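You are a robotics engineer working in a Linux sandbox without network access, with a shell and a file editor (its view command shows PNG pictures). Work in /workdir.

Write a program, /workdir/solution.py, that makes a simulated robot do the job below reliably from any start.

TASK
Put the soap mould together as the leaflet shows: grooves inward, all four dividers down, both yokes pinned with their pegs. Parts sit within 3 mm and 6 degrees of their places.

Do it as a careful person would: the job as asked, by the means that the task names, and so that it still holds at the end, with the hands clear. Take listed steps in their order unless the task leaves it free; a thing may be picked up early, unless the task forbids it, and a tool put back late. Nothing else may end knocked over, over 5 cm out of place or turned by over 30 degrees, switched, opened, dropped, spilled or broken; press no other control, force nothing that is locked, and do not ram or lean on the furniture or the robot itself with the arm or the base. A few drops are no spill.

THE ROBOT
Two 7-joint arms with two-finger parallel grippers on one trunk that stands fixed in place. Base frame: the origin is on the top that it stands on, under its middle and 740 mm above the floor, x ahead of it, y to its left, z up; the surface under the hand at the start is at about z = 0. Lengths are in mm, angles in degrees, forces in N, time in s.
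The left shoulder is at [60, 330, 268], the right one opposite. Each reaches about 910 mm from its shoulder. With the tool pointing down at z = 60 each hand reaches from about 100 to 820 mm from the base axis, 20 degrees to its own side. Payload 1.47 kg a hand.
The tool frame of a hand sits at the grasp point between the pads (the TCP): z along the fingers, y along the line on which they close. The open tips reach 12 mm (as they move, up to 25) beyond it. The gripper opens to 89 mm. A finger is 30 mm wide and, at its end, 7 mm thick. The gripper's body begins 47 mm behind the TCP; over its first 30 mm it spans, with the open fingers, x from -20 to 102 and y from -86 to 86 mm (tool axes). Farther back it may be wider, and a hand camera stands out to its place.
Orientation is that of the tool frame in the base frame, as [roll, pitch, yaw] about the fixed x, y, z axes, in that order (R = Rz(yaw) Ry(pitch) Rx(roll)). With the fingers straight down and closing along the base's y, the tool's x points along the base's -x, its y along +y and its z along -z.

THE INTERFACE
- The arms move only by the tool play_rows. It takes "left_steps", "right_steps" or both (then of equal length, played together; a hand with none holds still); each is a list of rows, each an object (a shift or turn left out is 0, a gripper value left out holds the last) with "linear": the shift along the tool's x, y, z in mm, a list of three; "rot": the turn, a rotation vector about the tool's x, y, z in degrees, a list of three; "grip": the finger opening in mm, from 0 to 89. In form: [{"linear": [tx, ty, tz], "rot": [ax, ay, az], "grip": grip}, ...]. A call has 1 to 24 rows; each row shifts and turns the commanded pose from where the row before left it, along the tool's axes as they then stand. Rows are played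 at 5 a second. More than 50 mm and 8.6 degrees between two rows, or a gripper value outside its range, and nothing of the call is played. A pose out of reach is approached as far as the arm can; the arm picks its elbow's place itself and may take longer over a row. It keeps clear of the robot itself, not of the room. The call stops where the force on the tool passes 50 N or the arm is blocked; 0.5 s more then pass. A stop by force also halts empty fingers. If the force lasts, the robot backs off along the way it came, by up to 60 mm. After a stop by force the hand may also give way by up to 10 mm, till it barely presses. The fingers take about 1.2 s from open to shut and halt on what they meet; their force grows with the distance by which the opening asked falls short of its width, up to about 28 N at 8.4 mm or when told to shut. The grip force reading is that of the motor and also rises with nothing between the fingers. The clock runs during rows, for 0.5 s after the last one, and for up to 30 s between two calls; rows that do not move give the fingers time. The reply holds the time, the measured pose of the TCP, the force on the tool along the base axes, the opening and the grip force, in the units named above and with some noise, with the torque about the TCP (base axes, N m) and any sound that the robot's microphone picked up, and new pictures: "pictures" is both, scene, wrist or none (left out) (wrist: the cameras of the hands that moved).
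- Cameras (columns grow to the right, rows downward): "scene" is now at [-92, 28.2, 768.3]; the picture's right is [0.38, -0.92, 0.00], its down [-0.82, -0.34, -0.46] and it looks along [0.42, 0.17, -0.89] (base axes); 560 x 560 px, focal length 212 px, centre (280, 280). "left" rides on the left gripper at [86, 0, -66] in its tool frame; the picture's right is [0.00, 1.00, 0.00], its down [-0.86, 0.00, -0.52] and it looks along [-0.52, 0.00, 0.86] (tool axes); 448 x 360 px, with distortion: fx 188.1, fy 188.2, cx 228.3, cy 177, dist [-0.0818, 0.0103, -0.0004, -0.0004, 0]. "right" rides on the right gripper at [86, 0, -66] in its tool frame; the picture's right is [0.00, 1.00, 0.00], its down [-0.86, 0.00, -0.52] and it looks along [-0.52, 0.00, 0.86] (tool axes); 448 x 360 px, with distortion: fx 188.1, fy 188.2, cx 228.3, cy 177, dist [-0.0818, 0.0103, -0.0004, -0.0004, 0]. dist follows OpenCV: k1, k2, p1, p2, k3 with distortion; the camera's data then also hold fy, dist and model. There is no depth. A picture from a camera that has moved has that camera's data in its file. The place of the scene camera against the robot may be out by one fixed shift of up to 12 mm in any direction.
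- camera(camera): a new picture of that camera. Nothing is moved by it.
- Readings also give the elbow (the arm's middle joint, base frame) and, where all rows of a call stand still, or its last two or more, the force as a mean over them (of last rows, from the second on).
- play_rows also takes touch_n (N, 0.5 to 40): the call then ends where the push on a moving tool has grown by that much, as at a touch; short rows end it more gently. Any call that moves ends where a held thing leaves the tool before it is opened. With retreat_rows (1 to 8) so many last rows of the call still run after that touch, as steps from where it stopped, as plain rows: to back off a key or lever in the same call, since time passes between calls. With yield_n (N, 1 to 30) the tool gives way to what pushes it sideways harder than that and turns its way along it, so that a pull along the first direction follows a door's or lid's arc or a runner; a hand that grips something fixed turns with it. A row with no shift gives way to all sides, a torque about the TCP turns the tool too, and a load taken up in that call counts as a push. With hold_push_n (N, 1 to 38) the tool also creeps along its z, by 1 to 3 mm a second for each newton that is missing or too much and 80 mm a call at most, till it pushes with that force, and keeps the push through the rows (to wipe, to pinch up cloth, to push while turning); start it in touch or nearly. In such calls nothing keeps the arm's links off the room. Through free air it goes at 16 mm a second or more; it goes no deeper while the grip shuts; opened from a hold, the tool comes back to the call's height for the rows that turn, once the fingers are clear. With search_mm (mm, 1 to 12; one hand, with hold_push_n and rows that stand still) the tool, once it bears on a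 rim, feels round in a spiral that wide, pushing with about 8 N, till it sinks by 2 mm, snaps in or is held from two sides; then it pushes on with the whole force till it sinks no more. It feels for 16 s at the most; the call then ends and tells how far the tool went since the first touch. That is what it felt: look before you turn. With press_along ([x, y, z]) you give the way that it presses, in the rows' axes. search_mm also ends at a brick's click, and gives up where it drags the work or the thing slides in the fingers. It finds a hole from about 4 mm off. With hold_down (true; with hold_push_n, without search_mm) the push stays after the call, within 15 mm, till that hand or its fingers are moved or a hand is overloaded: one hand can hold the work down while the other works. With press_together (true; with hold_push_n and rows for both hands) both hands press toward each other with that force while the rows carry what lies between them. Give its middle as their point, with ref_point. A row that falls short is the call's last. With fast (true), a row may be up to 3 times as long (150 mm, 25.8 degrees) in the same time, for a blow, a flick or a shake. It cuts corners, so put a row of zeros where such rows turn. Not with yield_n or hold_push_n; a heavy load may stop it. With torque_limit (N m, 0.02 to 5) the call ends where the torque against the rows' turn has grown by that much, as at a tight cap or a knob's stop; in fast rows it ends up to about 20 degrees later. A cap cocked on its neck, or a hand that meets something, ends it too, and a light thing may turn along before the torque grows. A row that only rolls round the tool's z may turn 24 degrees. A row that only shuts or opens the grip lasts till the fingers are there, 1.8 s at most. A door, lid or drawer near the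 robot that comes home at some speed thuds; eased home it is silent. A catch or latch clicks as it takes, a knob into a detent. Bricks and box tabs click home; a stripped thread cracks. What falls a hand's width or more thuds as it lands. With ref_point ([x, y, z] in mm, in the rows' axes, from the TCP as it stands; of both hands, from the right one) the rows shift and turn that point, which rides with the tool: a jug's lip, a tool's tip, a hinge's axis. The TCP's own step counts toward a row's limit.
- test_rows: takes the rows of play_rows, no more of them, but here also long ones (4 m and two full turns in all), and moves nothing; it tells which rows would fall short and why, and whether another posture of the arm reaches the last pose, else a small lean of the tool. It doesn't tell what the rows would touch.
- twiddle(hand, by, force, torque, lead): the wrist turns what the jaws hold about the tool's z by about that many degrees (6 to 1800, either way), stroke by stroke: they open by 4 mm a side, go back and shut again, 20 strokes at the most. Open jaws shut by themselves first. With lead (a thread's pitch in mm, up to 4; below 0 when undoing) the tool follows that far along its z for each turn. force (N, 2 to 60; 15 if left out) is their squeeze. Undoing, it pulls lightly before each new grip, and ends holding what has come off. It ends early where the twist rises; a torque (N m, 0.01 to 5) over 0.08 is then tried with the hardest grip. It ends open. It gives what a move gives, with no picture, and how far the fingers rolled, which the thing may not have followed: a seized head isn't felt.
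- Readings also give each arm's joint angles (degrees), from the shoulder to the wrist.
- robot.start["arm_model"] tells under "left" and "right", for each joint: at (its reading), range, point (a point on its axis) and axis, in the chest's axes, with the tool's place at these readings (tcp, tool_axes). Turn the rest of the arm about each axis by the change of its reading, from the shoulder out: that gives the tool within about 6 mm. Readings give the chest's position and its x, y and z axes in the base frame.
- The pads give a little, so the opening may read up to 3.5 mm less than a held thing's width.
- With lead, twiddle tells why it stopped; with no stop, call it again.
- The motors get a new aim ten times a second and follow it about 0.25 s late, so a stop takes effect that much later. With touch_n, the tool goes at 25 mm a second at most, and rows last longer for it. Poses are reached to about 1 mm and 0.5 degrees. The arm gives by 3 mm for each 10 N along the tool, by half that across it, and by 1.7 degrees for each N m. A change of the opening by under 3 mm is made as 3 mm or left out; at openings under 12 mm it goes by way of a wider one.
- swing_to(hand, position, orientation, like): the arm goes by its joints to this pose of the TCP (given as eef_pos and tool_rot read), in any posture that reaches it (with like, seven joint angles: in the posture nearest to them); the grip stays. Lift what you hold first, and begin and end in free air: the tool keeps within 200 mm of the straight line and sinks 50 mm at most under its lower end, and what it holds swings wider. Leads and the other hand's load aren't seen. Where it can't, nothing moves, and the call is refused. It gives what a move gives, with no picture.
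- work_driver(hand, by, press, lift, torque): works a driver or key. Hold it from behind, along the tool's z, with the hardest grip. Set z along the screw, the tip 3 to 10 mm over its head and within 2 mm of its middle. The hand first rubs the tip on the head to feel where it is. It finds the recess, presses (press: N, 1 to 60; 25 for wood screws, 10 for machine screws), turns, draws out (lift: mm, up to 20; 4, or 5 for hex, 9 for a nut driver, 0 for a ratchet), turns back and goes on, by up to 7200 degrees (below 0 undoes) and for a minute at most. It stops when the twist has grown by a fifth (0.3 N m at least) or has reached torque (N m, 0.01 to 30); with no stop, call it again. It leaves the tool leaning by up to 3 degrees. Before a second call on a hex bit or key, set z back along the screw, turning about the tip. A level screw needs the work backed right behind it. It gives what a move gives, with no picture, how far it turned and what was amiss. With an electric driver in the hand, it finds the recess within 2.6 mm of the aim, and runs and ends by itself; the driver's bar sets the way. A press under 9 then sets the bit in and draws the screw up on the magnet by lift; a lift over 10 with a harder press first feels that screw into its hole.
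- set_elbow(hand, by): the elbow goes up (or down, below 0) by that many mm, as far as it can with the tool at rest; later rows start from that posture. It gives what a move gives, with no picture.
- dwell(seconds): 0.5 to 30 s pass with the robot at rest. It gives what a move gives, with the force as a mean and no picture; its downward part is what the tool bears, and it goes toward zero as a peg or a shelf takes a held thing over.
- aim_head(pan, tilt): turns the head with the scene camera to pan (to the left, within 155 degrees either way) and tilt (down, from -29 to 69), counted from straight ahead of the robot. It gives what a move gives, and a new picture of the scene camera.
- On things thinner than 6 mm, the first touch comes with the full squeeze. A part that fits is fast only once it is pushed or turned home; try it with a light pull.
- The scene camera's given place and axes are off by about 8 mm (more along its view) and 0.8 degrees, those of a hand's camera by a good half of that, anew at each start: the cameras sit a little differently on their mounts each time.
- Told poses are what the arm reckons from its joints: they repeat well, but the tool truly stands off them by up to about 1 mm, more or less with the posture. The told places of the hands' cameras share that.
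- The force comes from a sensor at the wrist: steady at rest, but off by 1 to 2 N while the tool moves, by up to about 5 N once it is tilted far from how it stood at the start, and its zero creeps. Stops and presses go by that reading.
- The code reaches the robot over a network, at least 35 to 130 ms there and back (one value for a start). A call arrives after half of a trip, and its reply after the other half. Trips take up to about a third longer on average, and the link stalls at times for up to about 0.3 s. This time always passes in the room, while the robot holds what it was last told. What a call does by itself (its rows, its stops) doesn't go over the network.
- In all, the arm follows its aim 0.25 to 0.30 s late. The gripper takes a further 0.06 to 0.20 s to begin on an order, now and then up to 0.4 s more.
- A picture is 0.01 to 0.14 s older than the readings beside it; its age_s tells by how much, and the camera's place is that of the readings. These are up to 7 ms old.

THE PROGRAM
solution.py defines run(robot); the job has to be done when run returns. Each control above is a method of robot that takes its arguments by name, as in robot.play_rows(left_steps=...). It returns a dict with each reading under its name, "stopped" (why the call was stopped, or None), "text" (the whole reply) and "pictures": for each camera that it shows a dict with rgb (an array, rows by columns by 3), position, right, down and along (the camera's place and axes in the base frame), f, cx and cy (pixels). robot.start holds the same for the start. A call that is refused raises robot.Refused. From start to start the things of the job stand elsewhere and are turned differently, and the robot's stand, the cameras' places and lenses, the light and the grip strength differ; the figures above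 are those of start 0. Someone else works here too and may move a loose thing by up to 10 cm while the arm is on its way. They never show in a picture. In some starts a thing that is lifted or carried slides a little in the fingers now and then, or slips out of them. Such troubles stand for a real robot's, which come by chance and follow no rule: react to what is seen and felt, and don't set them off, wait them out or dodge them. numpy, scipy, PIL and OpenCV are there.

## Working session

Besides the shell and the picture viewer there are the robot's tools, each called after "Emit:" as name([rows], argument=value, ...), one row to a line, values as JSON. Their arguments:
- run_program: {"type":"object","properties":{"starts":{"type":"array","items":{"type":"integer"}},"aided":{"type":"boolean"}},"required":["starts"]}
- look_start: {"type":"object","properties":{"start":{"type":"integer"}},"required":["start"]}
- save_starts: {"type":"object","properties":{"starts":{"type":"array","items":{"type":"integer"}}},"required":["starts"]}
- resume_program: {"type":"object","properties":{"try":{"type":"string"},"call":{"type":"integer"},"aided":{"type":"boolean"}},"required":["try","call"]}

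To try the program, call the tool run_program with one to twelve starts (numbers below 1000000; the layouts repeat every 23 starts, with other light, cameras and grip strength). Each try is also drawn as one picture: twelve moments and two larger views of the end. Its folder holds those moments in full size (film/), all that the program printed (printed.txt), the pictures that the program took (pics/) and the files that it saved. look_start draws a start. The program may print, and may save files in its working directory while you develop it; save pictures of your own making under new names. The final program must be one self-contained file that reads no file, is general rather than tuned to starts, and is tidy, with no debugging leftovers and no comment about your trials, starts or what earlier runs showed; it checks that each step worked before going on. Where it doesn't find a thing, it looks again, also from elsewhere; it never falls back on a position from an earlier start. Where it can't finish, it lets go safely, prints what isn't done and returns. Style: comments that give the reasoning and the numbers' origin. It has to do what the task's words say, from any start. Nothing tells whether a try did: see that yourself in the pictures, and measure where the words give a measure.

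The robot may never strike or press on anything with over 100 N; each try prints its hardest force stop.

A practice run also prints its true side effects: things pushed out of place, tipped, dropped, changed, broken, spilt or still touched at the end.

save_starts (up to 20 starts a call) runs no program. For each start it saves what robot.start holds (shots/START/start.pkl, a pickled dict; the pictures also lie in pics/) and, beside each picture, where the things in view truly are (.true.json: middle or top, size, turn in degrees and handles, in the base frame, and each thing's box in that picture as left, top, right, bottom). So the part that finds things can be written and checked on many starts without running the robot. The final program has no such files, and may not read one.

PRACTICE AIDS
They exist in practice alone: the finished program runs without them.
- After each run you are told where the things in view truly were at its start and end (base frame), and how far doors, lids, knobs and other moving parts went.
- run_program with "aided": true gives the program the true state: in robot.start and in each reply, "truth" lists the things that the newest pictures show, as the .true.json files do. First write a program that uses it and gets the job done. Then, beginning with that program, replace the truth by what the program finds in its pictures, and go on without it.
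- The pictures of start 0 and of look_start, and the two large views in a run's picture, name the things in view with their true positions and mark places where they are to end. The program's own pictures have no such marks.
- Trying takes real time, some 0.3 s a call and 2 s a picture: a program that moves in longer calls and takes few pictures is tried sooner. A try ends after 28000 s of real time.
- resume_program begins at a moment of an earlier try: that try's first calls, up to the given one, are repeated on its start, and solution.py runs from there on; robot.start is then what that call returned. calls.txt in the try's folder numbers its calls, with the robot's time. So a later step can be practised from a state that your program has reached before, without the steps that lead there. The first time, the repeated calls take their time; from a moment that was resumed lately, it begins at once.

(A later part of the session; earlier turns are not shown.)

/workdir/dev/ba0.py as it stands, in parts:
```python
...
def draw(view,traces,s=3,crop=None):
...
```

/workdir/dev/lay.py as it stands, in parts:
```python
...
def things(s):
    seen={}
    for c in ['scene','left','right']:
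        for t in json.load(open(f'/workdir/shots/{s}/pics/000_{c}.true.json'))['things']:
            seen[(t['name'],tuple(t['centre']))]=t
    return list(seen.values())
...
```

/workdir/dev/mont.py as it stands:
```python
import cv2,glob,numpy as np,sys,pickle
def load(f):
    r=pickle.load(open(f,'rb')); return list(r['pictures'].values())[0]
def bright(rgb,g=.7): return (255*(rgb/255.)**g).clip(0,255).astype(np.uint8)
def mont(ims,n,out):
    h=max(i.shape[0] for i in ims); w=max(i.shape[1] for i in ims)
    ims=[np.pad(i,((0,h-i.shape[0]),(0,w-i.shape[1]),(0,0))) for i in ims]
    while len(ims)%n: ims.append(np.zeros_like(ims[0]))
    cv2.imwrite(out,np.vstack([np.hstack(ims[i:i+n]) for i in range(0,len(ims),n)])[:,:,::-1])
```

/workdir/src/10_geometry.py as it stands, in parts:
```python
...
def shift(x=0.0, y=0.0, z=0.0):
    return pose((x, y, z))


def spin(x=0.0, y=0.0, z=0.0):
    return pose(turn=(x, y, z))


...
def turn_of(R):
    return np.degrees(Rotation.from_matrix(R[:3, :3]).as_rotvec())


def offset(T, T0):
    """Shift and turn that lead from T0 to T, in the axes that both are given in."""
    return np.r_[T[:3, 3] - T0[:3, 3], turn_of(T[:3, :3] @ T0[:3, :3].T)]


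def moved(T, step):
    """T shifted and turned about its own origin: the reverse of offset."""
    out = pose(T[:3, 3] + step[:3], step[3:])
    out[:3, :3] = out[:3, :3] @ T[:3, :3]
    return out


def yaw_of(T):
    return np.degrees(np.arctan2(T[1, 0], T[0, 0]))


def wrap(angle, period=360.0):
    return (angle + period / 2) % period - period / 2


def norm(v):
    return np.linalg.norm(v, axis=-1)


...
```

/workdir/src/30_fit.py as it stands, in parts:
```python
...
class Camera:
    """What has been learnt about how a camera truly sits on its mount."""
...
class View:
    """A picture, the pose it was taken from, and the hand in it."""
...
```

View /workdir/dev/a.png

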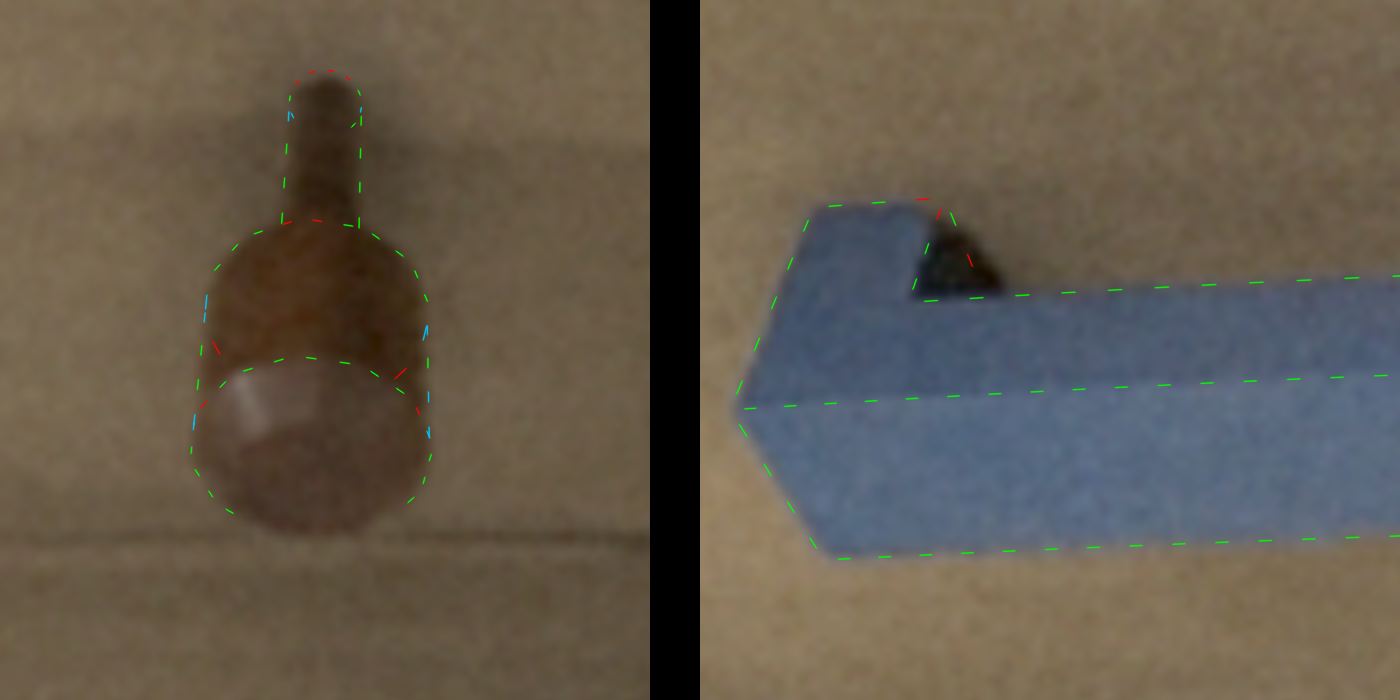

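```bash
cd /workdir
cd dev; python3 - <<'E'
from ba0 import *
import glob
Ts=[]
for s in range(26):
    d=pickle.load(open(f'../shots/{s}/start.pkl','rb'))
    for h in('left','right'):
        p=d['pictures'][h];R=Rotation.from_euler('xyz',d[h+'_tool_rot'],degrees=True).as_matrix()
        Ts.append(np.r_[R.T@(p['position']-d[h+'_eef_pos']),R.T@p['along'],R.T@p['right']])
Ts=np.array(Ts);print(Ts.mean(0).round(4),Ts.std(0).round(4),np.degrees(np.arctan2(Ts[:,3].mean(),Ts[:,5].mean())))
E
cd ../src; cat > 40_arm.py <<'E'


# ---------------------------------------------------------------- the arms
class Trouble(Exception):
    """A step did not work out; the text says how."""


def upright(at, heading):
    """The tool pointing down at a point, its camera looking along the heading."""
    return pose(at, (0, 0, heading)) @ spin(y=180)


def heading_of(T):
    return yaw_of(T) + 180


class Arm:
    def __init__(self, robot, name, readings):
        self.robot, self.name, self.readings = robot, name, readings
        self.side = 1 if name == 'left' else -1
        model = readings['arm_model'][name]
        self.shoulder = np.array(model['point'][1]) + readings['chest position']
        self.camera = Camera(CAMERA_MOUNT)
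        self.aim = self.pose                    # rows add up from the commanded pose

    @property
    def pose(self):
        T = pose(self.readings[self.name + '_eef_pos'])
        T[:3, :3] = Rotation.from_euler('xyz', self.readings[self.name + '_tool_rot'], True).as_matrix()
        return T

    @property
    def force(self):
        return np.array(self.readings[self.name + '_ft_force'])

    @property
    def opening(self):
        return self.readings[self.name + '_gripper_width']

    @property
    def joints(self):
        return np.array(self.readings[self.name + '_joint angles'])

    def posture(self, T):
        """Joint angles for a tool that points down, with the elbow straight up; None if out of reach."""
        x, y, z = T[:3, 3] - self.shoulder
        azimuth = np.degrees(np.arctan2(y, x))
        wrist = np.array([np.hypot(x, y) - WRIST[0], z + WRIST[1]])
        a, b, d = norm(UPPER_ARM), norm(FOREARM), norm(wrist)
        if not abs(a - b) < d < a + b:
            return None
        lean = lambda v: np.degrees(np.arctan2(*v))
        opposite = lambda p, q, r: np.degrees(np.arccos((p * p + q * q - r * r) / (2 * p * q)))
        j2 = lean(wrist) - opposite(a, d, b) - lean(UPPER_ARM)
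        j4 = 180 - opposite(a, b, d) + lean(UPPER_ARM) - lean(FOREARM)
        j7 = self.side * wrap(yaw_of(T) - azimuth)
        return np.array([-self.side * azimuth, j2, 0, j4, 0, 180 - j2 - j4, j7])

    def note(self, reply):
        self.readings.update(reply)
        if reply['stopped']:
            self.aim = self.pose
        return reply['stopped']

    def swing(self, T):
        """Go by the joints, which also undoes any drift of the elbow."""
        angles = Rotation.from_matrix(T[:3, :3]).as_euler('xyz', True)
        reply = self.robot.swing_to(hand=self.name, position=T[:3, 3].tolist(),
                                    orientation=angles.tolist(), like=self.posture(T).tolist())
        self.aim = T
        return self.note(reply)

    def play(self, poses, grip=None, **options):
        """Play one row for each pose. Returns why the call was stopped, if it was."""
        for first in range(0, len(poses), 24):
            rows = []
            for T in poses[first:first + 24]:
                step = inv(self.aim) @ T
                rows.append({'linear': step[:3, 3].tolist(), 'rot': turn_of(step).tolist()})
                self.aim = T
            if grip is not None:
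                rows[0]['grip'] = float(grip)
            stopped = self.note(self.robot.play_rows(**{self.name + '_steps': rows}, **options))
            if stopped:
                return stopped
        return None

    def line(self, T, step=40.0, start=None):
        """The poses on the straight way to T."""
        start = self.aim if start is None else start
        way = offset(T, start)
        count = max(1, int(np.ceil(max(norm(way[:3]) / step, norm(way[3:]) / 8))))
        return [moved(start, way * k / count) for k in range(1, count + 1)]

    def move(self, T, step=40.0, **options):
        return self.play(self.line(T, step), **options)

    def look(self):
        picture = self.robot.camera(camera=self.name)['pictures'][self.name]
        return View(picture, self.camera, self.name, self.opening)
E
cat > 15_consts.py <<'E'


# ---------------------------------------------------------------- the robot
# Links in the arm's plane as (out, up) at zero angles, from robot.start['arm_model'].
UPPER_ARM, FOREARM, WRIST = np.array([52.5, 293.0]), np.array([-77.5, 342.5]), np.array([76.0, 247.0])
# The hand camera in the tool frame, as told: it leans 31 degrees toward the fingers.
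HAND_CAMERA = shift(86, 0, -66) @ spin(y=-31) @ spin(z=90)
# Likely errors, as three shifts and three turns: a camera on its mount, an arm at its told pose.
CAMERA_MOUNT = (4, 4, 6, 0.5, 0.5, 0.5)
ARM_SLACK = np.array([0.35, 0.35, 0.35, 0.04, 0.04, 0.04])
EDGE_NOISE = 0.4                # pixels, on a clear edge


def gripper_boxes(o):
    return np.array([box(18,(s*(o/2-2),s*(o/2+16)),(-35,16)) for s in(1,-1)]+[box(24,(s*(o/2),s*90),(-60,-18)) for s in(1,-1)]+[box((-20,45),90,(-120,-44))])
E
cat > ../dev/t_survey.py <<'E'
import pickle,time
def run(robot):
    np.set_printoptions(precision=1,suppress=True,linewidth=150)
    rd=dict(robot.start); arms={h:Arm(robot,h,rd) for h in('left','right')}
    log=[];truth={}
    def snap(a):
        r=robot.camera(camera=a if isinstance(a,str) else a.name)
        log.append((list(r['pictures'])[0],list(r['pictures'].values())[0]))
        for t in r['truth']: truth[(t['name'],tuple(t['centre']))]=t
    def sw(a,T):
        t0=time.time()
        try: s=a.swing(T)
        except robot.Refused as e: print('refused',e,T[:3,3],heading_of(T));return
        print(a.name,T[:3,3],s,rd['time'],offset(a.pose,T),a.joints-a.posture(T),a.joints[6],rd[a.name+'_elbow'],round(time.time()-t0,1))
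    for a in arms.values():
        T=a.aim.copy();T[2,3]=340;a.move(T)
    for a in arms.values():
        sw(a,upright((440,a.side*380,340),180))
    snap('scene')
    for a in arms.values():
        s=a.side
        snap(a)
        for x,y,h in((440,110,180),(330,140,90),(340,330,-90)):
            sw(a,upright((x,s*y,340),s*h));snap(a)
        sw(a,upright((440,s*380,340),s*140));snap(a)
    pickle.dump((log,list(truth.values())),open('survey.pkl','wb'))
E
cat > ../dev/build.sh <<'E'
#!/bin/bash
# build.sh out files...
cd /workdir; cat src/*.py "$@" > solution.py
E
chmod +x ../dev/build.sh; ../dev/build.sh dev/t_survey.py
```

```text
[ 8.64820e+01  3.80000e-03 -6.64751e+01 -5.17200e-01  2.00000e-04
  8.55900e-01 -2.00000e-04  1.00000e+00 -3.00000e-04] [6.795e-01 5.147e-01 4.833e-01 9.000e-04 8.000e-04 6.000e-04 1.000e-03
 0.000e+00 8.000e-04] -31.14437679363107
```

Emit:
run_program(starts=[17,12], aided=true)

```text
start 17: the program ran to its end; ended at 35 s after 23 calls; force stops 0; side effects: none; picture: runs/007_start17/film.png
truly, at the start (base frame, mm): mould base middle [248.0, -118.0, 10.0], turned 1.0 degrees; grooved side middle [163.0, 149.0, 33.0], turned 91.0 degrees; end block middle [303.0, -329.0, 28.0], turned -66.0 degrees; blue yoke middle [332.0, 60.0, 15.0], turned 164.0 degrees; locking peg middle [351.0, -713.0, 25.0], turned -171.0 degrees; grooved side middle [202.0, -416.0, 33.0], turned -98.0 degrees; end block middle [233.0, 88.0, 28.0], turned 171.0 degrees; blue yoke middle [337.0, 213.0, 15.0], turned 117.0 degrees; divider middle [326.0, -407.0, 42.0], turned -89.0 degrees; divider middle [326.0, -457.0, 42.0], turned -89.0 degrees; divider middle [328.0, -557.0, 42.0], turned -89.0 degrees; leaflet middle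 [622.0, -311.0, 133.0], turned -89.0 degrees; divider holder middle [327.0, -512.0, 9.0], turned -89.0 degrees; soap pot middle [630.0, 290.0, 65.0], turned -82.0 degrees
truly, at the end (base frame, mm): mould base middle [248.0, -118.0, 10.0], turned 1.0 degrees; grooved side middle [163.0, 149.0, 33.0], turned 91.0 degrees; end block middle [303.0, -329.0, 28.0], turned -66.0 degrees; blue yoke middle [332.0, 60.0, 15.0], turned 164.0 degrees; locking peg middle [351.0, -713.0, 25.0], turned -171.0 degrees; grooved side middle [202.0, -416.0, 33.0], turned -98.0 degrees; end block middle [233.0, 88.0, 28.0], turned 171.0 degrees; blue yoke middle [337.0, 213.0, 15.0], turned 117.0 degrees; locking peg middle [421.0, -519.0, 25.0], turned -12.0 degrees; divider middle [326.0, -407.0, 42.0], turned -89.0 degrees; divider middle [326.0, -457.0, 42.0], turned -89.0 degrees; divider middle [327.0, -507.0, 42.0], turned -89.0 degrees; divider middle [328.0, -557.0, 42.0], turned -89.0 degrees; leaflet middle [622.0, -311.0, 133.0], turned -89.0 degrees; soap pot middle [630.0, 290.0, 65.0], turned -82.0 degrees; divider holder middle [327.0, -512.0, 9.0], turned -89.0 degrees
left [440. 380. 340.] None 7.0 [ 0.3 -0.1 -0.1 -0.  -0.   0.1] [ 2.2  0.1 -1.8 -0.  -0.6 -0.   0.7] -6.8 [17.0, 328.0, 562.9] 2.8
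right [ 440. -380.  340.] None 9.8 [-0.5  0.4  0.1 -0.  -0.1  0. ] [-0.1 -0.1  0.1  0.2  0.  -0.  -0. ] -7.5 [17.0, -324.1, 562.0] 2.2
left [440. 110. 340.] None 11.7 [ 0.1 -1.3 -0.4  0.1 -0.   0. ] [-1.2  0.1  1.3 -0.1  0.  -0.1  0.1] 30.2 [70.8, 323.1, 565.0] 1.3
left [330. 140. 340.] None 14.2 [ 0.1  0.1 -0.4 -0.2 -0.1  0.1] [ 0.7 -0.2 -0.5  0.3 -0.2 -0.3  0.3] -54.6 [-18.3, 387.0, 549.9] 1.7
left [340. 330. 340.] None 17.9 [ 0.1  0.2 -0.2  0.  -0.1  0.1] [ 0.9 -0.1 -0.6  0.2 -0.4 -0.1  0.5] 90.5 [-82.9, 333.1, 529.0] 2.5
left [440. 380. 340.] None 21.5 [ 0.9 -0.5  0.5  0.2  0.1 -0.1] [ 1.8  0.2 -1.3 -0.2 -0.6  0.2  0.6] -46.9 [18.2, 327.0, 563.2] 2.2
right [ 440. -110.  340.] None 24.0 [ 0.5 -1.1  0.4 -0.1 -0.1 -0. ] [-1.  -0.1  0.8  0.   0.   0.  -0.2] 29.9 [70.1, -323.0, 565.1] 1.5
right [ 330. -140.  340.] None 27.4 [ 0.3  0.  -0.2 -0.1 -0.1  0.2] [ 1.4 -0.  -0.9  0.1 -0.6 -0.1  0.4] -54.5 [-16.1, -386.8, 550.1] 2.2
right [ 340. -330.  340.] None 31.1 [ 0.1 -0.1 -0.4  0.1 -0.  -0.1] [ 1.1 -0.1 -0.8  0.1 -0.4 -0.1  0.6] 90.6 [-82.0, -333.0, 529.0] 2.3
right [ 440. -380.  340.] None 34.6 [ 0.1  0.   0.8 -0.  -0.1  0.2] [ 1.5 -0.1 -1.2  0.1 -0.4 -0.   0.2] -47.3 [17.0, -327.2, 562.0] 2.4

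start 12: the program ran to its end; ended at 31 s after 23 calls; force stops 0; side effects: none; picture: runs/007_start12/film.png
truly, at the start (base frame, mm): mould base middle [291.0, 316.0, 10.0], turned 93.0 degrees; grooved side middle [235.0, 638.0, 33.0], turned 82.0 degrees; end block middle [355.0, 730.0, 28.0], turned 4.0 degrees; blue yoke middle [390.0, 609.0, 15.0], turned -98.0 degrees; locking peg middle [540.0, 73.0, 25.0], turned 166.0 degrees; grooved side middle [148.0, 93.0, 33.0], turned -75.0 degrees; end block middle [130.0, 464.0, 28.0], turned 95.0 degrees; blue yoke middle [414.0, 807.0, 15.0], turned -19.0 degrees; locking peg middle [201.0, -116.0, 25.0], turned 180.0 degrees; divider middle [316.0, 100.0, 42.0], turned -91.0 degrees; divider middle [316.0, 50.0, 42.0], turned -91.0 degrees; divider middle [315.0, 0.0, 42.0], turned -91.0 degrees; divider middle [315.0, -50.0, 42.0], turned -91.0 degrees; divider holder middle [315.0, -5.0, 9.0], turned -91.0 degrees; leaflet middle [638.0, 320.0, 133.0], turned -85.0 degrees
truly, at the end (base frame, mm): mould base middle [291.0, 316.0, 10.0], turned 93.0 degrees; grooved side middle [235.0, 638.0, 33.0], turned 82.0 degrees; end block middle [355.0, 730.0, 28.0], turned 4.0 degrees; blue yoke middle [390.0, 609.0, 15.0], turned -98.0 degrees; locking peg middle [540.0, 73.0, 25.0], turned 166.0 degrees; grooved side middle [148.0, 93.0, 33.0], turned -75.0 degrees; end block middle [130.0, 464.0, 28.0], turned 95.0 degrees; blue yoke middle [414.0, 807.0, 15.0], turned -19.0 degrees; locking peg middle [201.0, -116.0, 25.0], turned 180.0 degrees; divider middle [316.0, 100.0, 42.0], turned -91.0 degrees; divider middle [316.0, 50.0, 42.0], turned -91.0 degrees; divider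 middle [315.0, 0.0, 42.0], turned -91.0 degrees; divider middle [315.0, -50.0, 42.0], turned -91.0 degrees; leaflet middle [638.0, 320.0, 133.0], turned -85.0 degrees
left [440. 380. 340.] None 5.0 [-0.2 -0.5 -0.1  0.3 -0.  -0.1] [-0.  -0.   0.2  0.1 -0.3 -0.   0.2] -7.3 [17.1, 324.0, 563.1] 2.1
right [ 440. -380.  340.] None 8.1 [-0.2 -0.3  0.   0.3 -0.1 -0.1] [ 1.8 -0.  -1.7  0.1 -0.2 -0.   0.3] -7.2 [17.1, -327.0, 562.9] 2.5
left [440. 110. 340.] None 9.8 [-0.3 -1.4  0.1  0.3 -0.   0. ] [-1.5  0.2  1.6 -0.1  0.   0.1  0.1] 30.2 [71.2, 322.1, 565.0] 1.3
left [330. 140. 340.] None 12.3 [-0.5 -0.6 -0.3 -0.  -0.3 -0.3] [ 0.8 -0.2 -0.4  0.3 -0.4 -0.3  0.2] -54.7 [-17.8, 387.2, 549.9] 1.8
left [340. 330. 340.] None 16.0 [-0.3 -0.1  0.3 -0.3  0.  -0. ] [ 1.  -0.1 -0.9 -0.  -0.3  0.   0.4] 90.4 [-83.0, 333.0, 529.0] 2.5
left [440. 380. 340.] None 19.6 [ 0.1 -0.6  0.1 -0.   0.1  0.2] [ 1.1  0.1 -0.9 -0.1 -0.2  0.2  0.5] -47.0 [18.0, 325.8, 562.9] 2.3
right [ 440. -110.  340.] None 21.4 [ 0.   0.7 -0.5 -0.1  0.1  0.1] [-1.   0.1  1.   0.   0.1  0.  -0.1] 30.0 [71.0, -322.8, 565.0] 1.1
right [ 330. -140.  340.] None 23.9 [-0.4 -0.3 -0.7  0.  -0.1  0.2] [ 0.5 -0.1 -0.4  0.2 -0.2 -0.2 -0. ] -54.9 [-17.0, -386.1, 550.2] 1.8
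right [ 340. -330.  340.] None 27.6 [ 0.1 -0.9  0.2  0.2 -0.  -0.2] [ 1.  -0.1 -0.9  0.1 -0.4  0.   0.6] 90.6 [-83.0, -332.9, 529.2] 2.6
right [ 440. -380.  340.] None 31.1 [ 0.4 -0.4  0.   0.2  0.1  0.1] [ 1.4  0.2 -1.3 -0.1 -0.2  0.1  0.1] -47.4 [18.0, -327.1, 563.1] 2.4
```

```bash
cd /workdir; cat runs/*_start17/printed.txt
```

```text
left [440. 380. 340.] None 7.0 [ 0.3 -0.1 -0.1 -0.  -0.   0.1] [ 2.2  0.1 -1.8 -0.  -0.6 -0.   0.7] -6.8 [17.0, 328.0, 562.9] 2.8
right [ 440. -380.  340.] None 9.8 [-0.5  0.4  0.1 -0.  -0.1  0. ] [-0.1 -0.1  0.1  0.2  0.  -0.  -0. ] -7.5 [17.0, -324.1, 562.0] 2.2
left [440. 110. 340.] None 11.7 [ 0.1 -1.3 -0.4  0.1 -0.   0. ] [-1.2  0.1  1.3 -0.1  0.  -0.1  0.1] 30.2 [70.8, 323.1, 565.0] 1.3
left [330. 140. 340.] None 14.2 [ 0.1  0.1 -0.4 -0.2 -0.1  0.1] [ 0.7 -0.2 -0.5  0.3 -0.2 -0.3  0.3] -54.6 [-18.3, 387.0, 549.9] 1.7
left [340. 330. 340.] None 17.9 [ 0.1  0.2 -0.2  0.  -0.1  0.1] [ 0.9 -0.1 -0.6  0.2 -0.4 -0.1  0.5] 90.5 [-82.9, 333.1, 529.0] 2.5
left [440. 380. 340.] None 21.5 [ 0.9 -0.5  0.5  0.2  0.1 -0.1] [ 1.8  0.2 -1.3 -0.2 -0.6  0.2  0.6] -46.9 [18.2, 327.0, 563.2] 2.2
right [ 440. -110.  340.] None 24.0 [ 0.5 -1.1  0.4 -0.1 -0.1 -0. ] [-1.  -0.1  0.8  0.   0.   0.  -0.2] 29.9 [70.1, -323.0, 565.1] 1.5
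right [ 330. -140.  340.] None 27.4 [ 0.3  0.  -0.2 -0.1 -0.1  0.2] [ 1.4 -0.  -0.9  0.1 -0.6 -0.1  0.4] -54.5 [-16.1, -386.8, 550.1] 2.2
right [ 340. -330.  340.] None 31.1 [ 0.1 -0.1 -0.4  0.1 -0.  -0.1] [ 1.1 -0.1 -0.8  0.1 -0.4 -0.1  0.6] 90.6 [-82.0, -333.0, 529.0] 2.3
right [ 440. -380.  340.] None 34.6 [ 0.1  0.   0.8 -0.  -0.1  0.2] [ 1.5 -0.1 -1.2  0.1 -0.4 -0.   0.2] -47.3 [17.0, -327.2, 562.0] 2.4
```

```bash
cd /workdir/dev; python3 - <<'E'
from ba0 import *
log,tr=pickle.load(open('../runs/007_start12/survey.pkl','rb'))
mont([bright(p['rgb'])[:330] for c,p in log[1:] ][:10],4,'a.png')
np.set_printoptions(precision=2,suppress=True)
import re
# told camera place against told tool place
txt=open('../runs/005_start1/printed.txt').read().split('\n')
mv=[(l.split()[1],np.array(re.findall(r'-?\d+\.\d*',l)[:6],float)) for l in txt if l.startswith('move')]
for f in sorted(glob.glob('../runs/005_start1/snap*.pkl'))[:13]:
    v=View(load(f),None,'left');t=v.tool
    d=[m[:3]+m[3:]-t[:3,3] for h,m in mv];d=min(d,key=norm);print(t[:3,:3].T@d,end=' ')
E
```

```text
[-1.08 -0.13 -0.21] [-0.82 -0.56 -0.48] [-0.53  0.43  0.33] [-1.35  0.32  0.13] [-1.12 -0.37  0.06] [-1.35 -0.22  0.48] [-0.99  0.62  0.6 ] [-1.29 -0.11 -0.25] [-0.45 -0.4   0.44] [-0.56 -0.65  0.45] [-0.77  0.41  0.26] [-0.89 -0.35  0.24] [-0.28 -0.63  0.73] 
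```

View /workdir/dev/a.png

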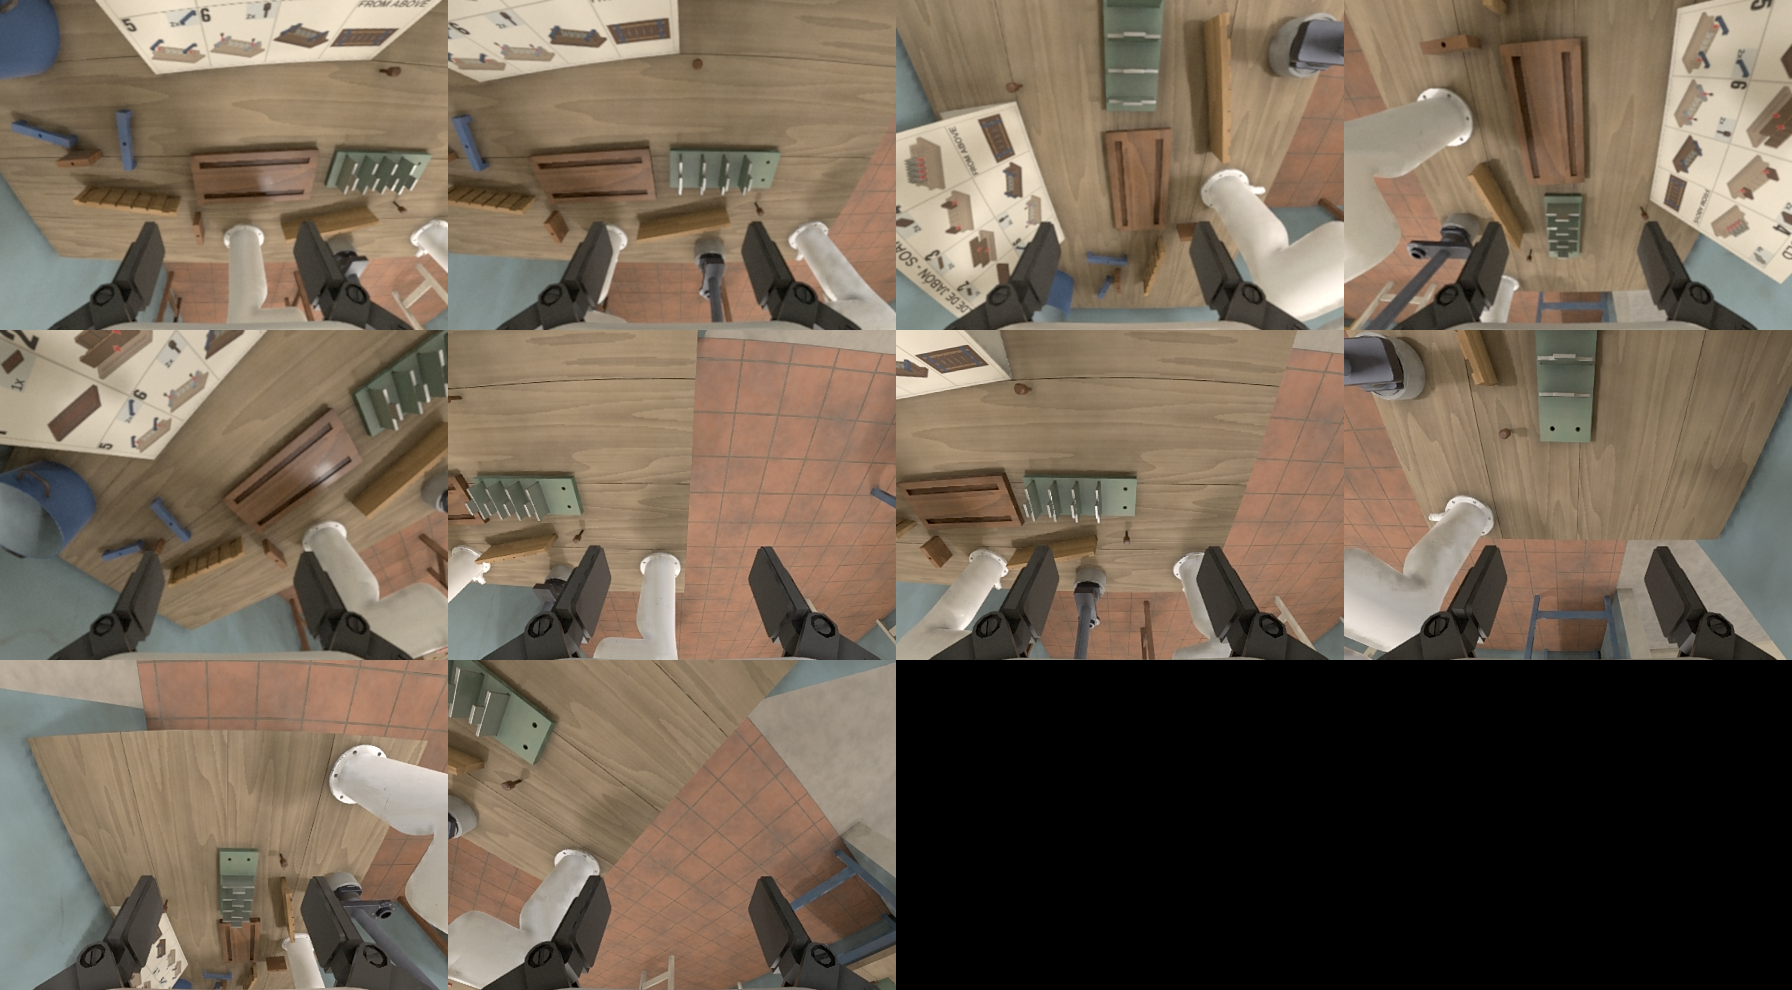

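```bash
cd /workdir; sed -i 's/HAND_CAMERA = shift(86, 0, -66) @ spin(y=-31) @ spin(z=90)/HAND_CAMERA = shift(86.5, 0, -66.5) @ spin(y=-31.14) @ spin(z=90)/' src/15_consts.py; cat > dev/t_survey.py <<'E'
import pickle,time
def run(robot):
    rd=dict(robot.start); arms={h:Arm(robot,h,rd) for h in('left','right')}
    log=[];truth={}
    def snap(a):
        r=robot.camera(camera=a if isinstance(a,str) else a.name)
        log.append((list(r['pictures'])[0],list(r['pictures'].values())[0]))
        for t in r['truth']: truth[(t['name'],tuple(t['centre']))]=t
    def sw(a,T):
        try: s=a.swing(T)
        except robot.Refused as e: print('refused',e,T[:3,3],heading_of(T));return
        if s: print(s)
    for a in arms.values():
        T=a.aim.copy();T[2,3]=340;a.move(T)
    for a in arms.values():
        sw(a,upright((440,a.side*380,340),180))
    for a in arms.values():
        s=a.side
        snap(a)
        for x,y,h in((440,110,180),(330,140,90),(340,330,-90)):
            sw(a,upright((x,s*y,340),s*h));snap(a)
        pot=[t for t in truth.values() if t['name']=='soap pot']
        edge=pot[0]['centre'][1]+250 if pot else 800
        if s<0: edge=1440-edge
        if edge>760: sw(a,upright((390,s*(edge-280),340),-s*150));snap(a)
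        else: sw(a,upright((440,s*380,340),180))
    pickle.dump((log,list(truth.values())),open('survey.pkl','wb'))
E
dev/build.sh dev/t_survey.py
```

```text
(no output)
```

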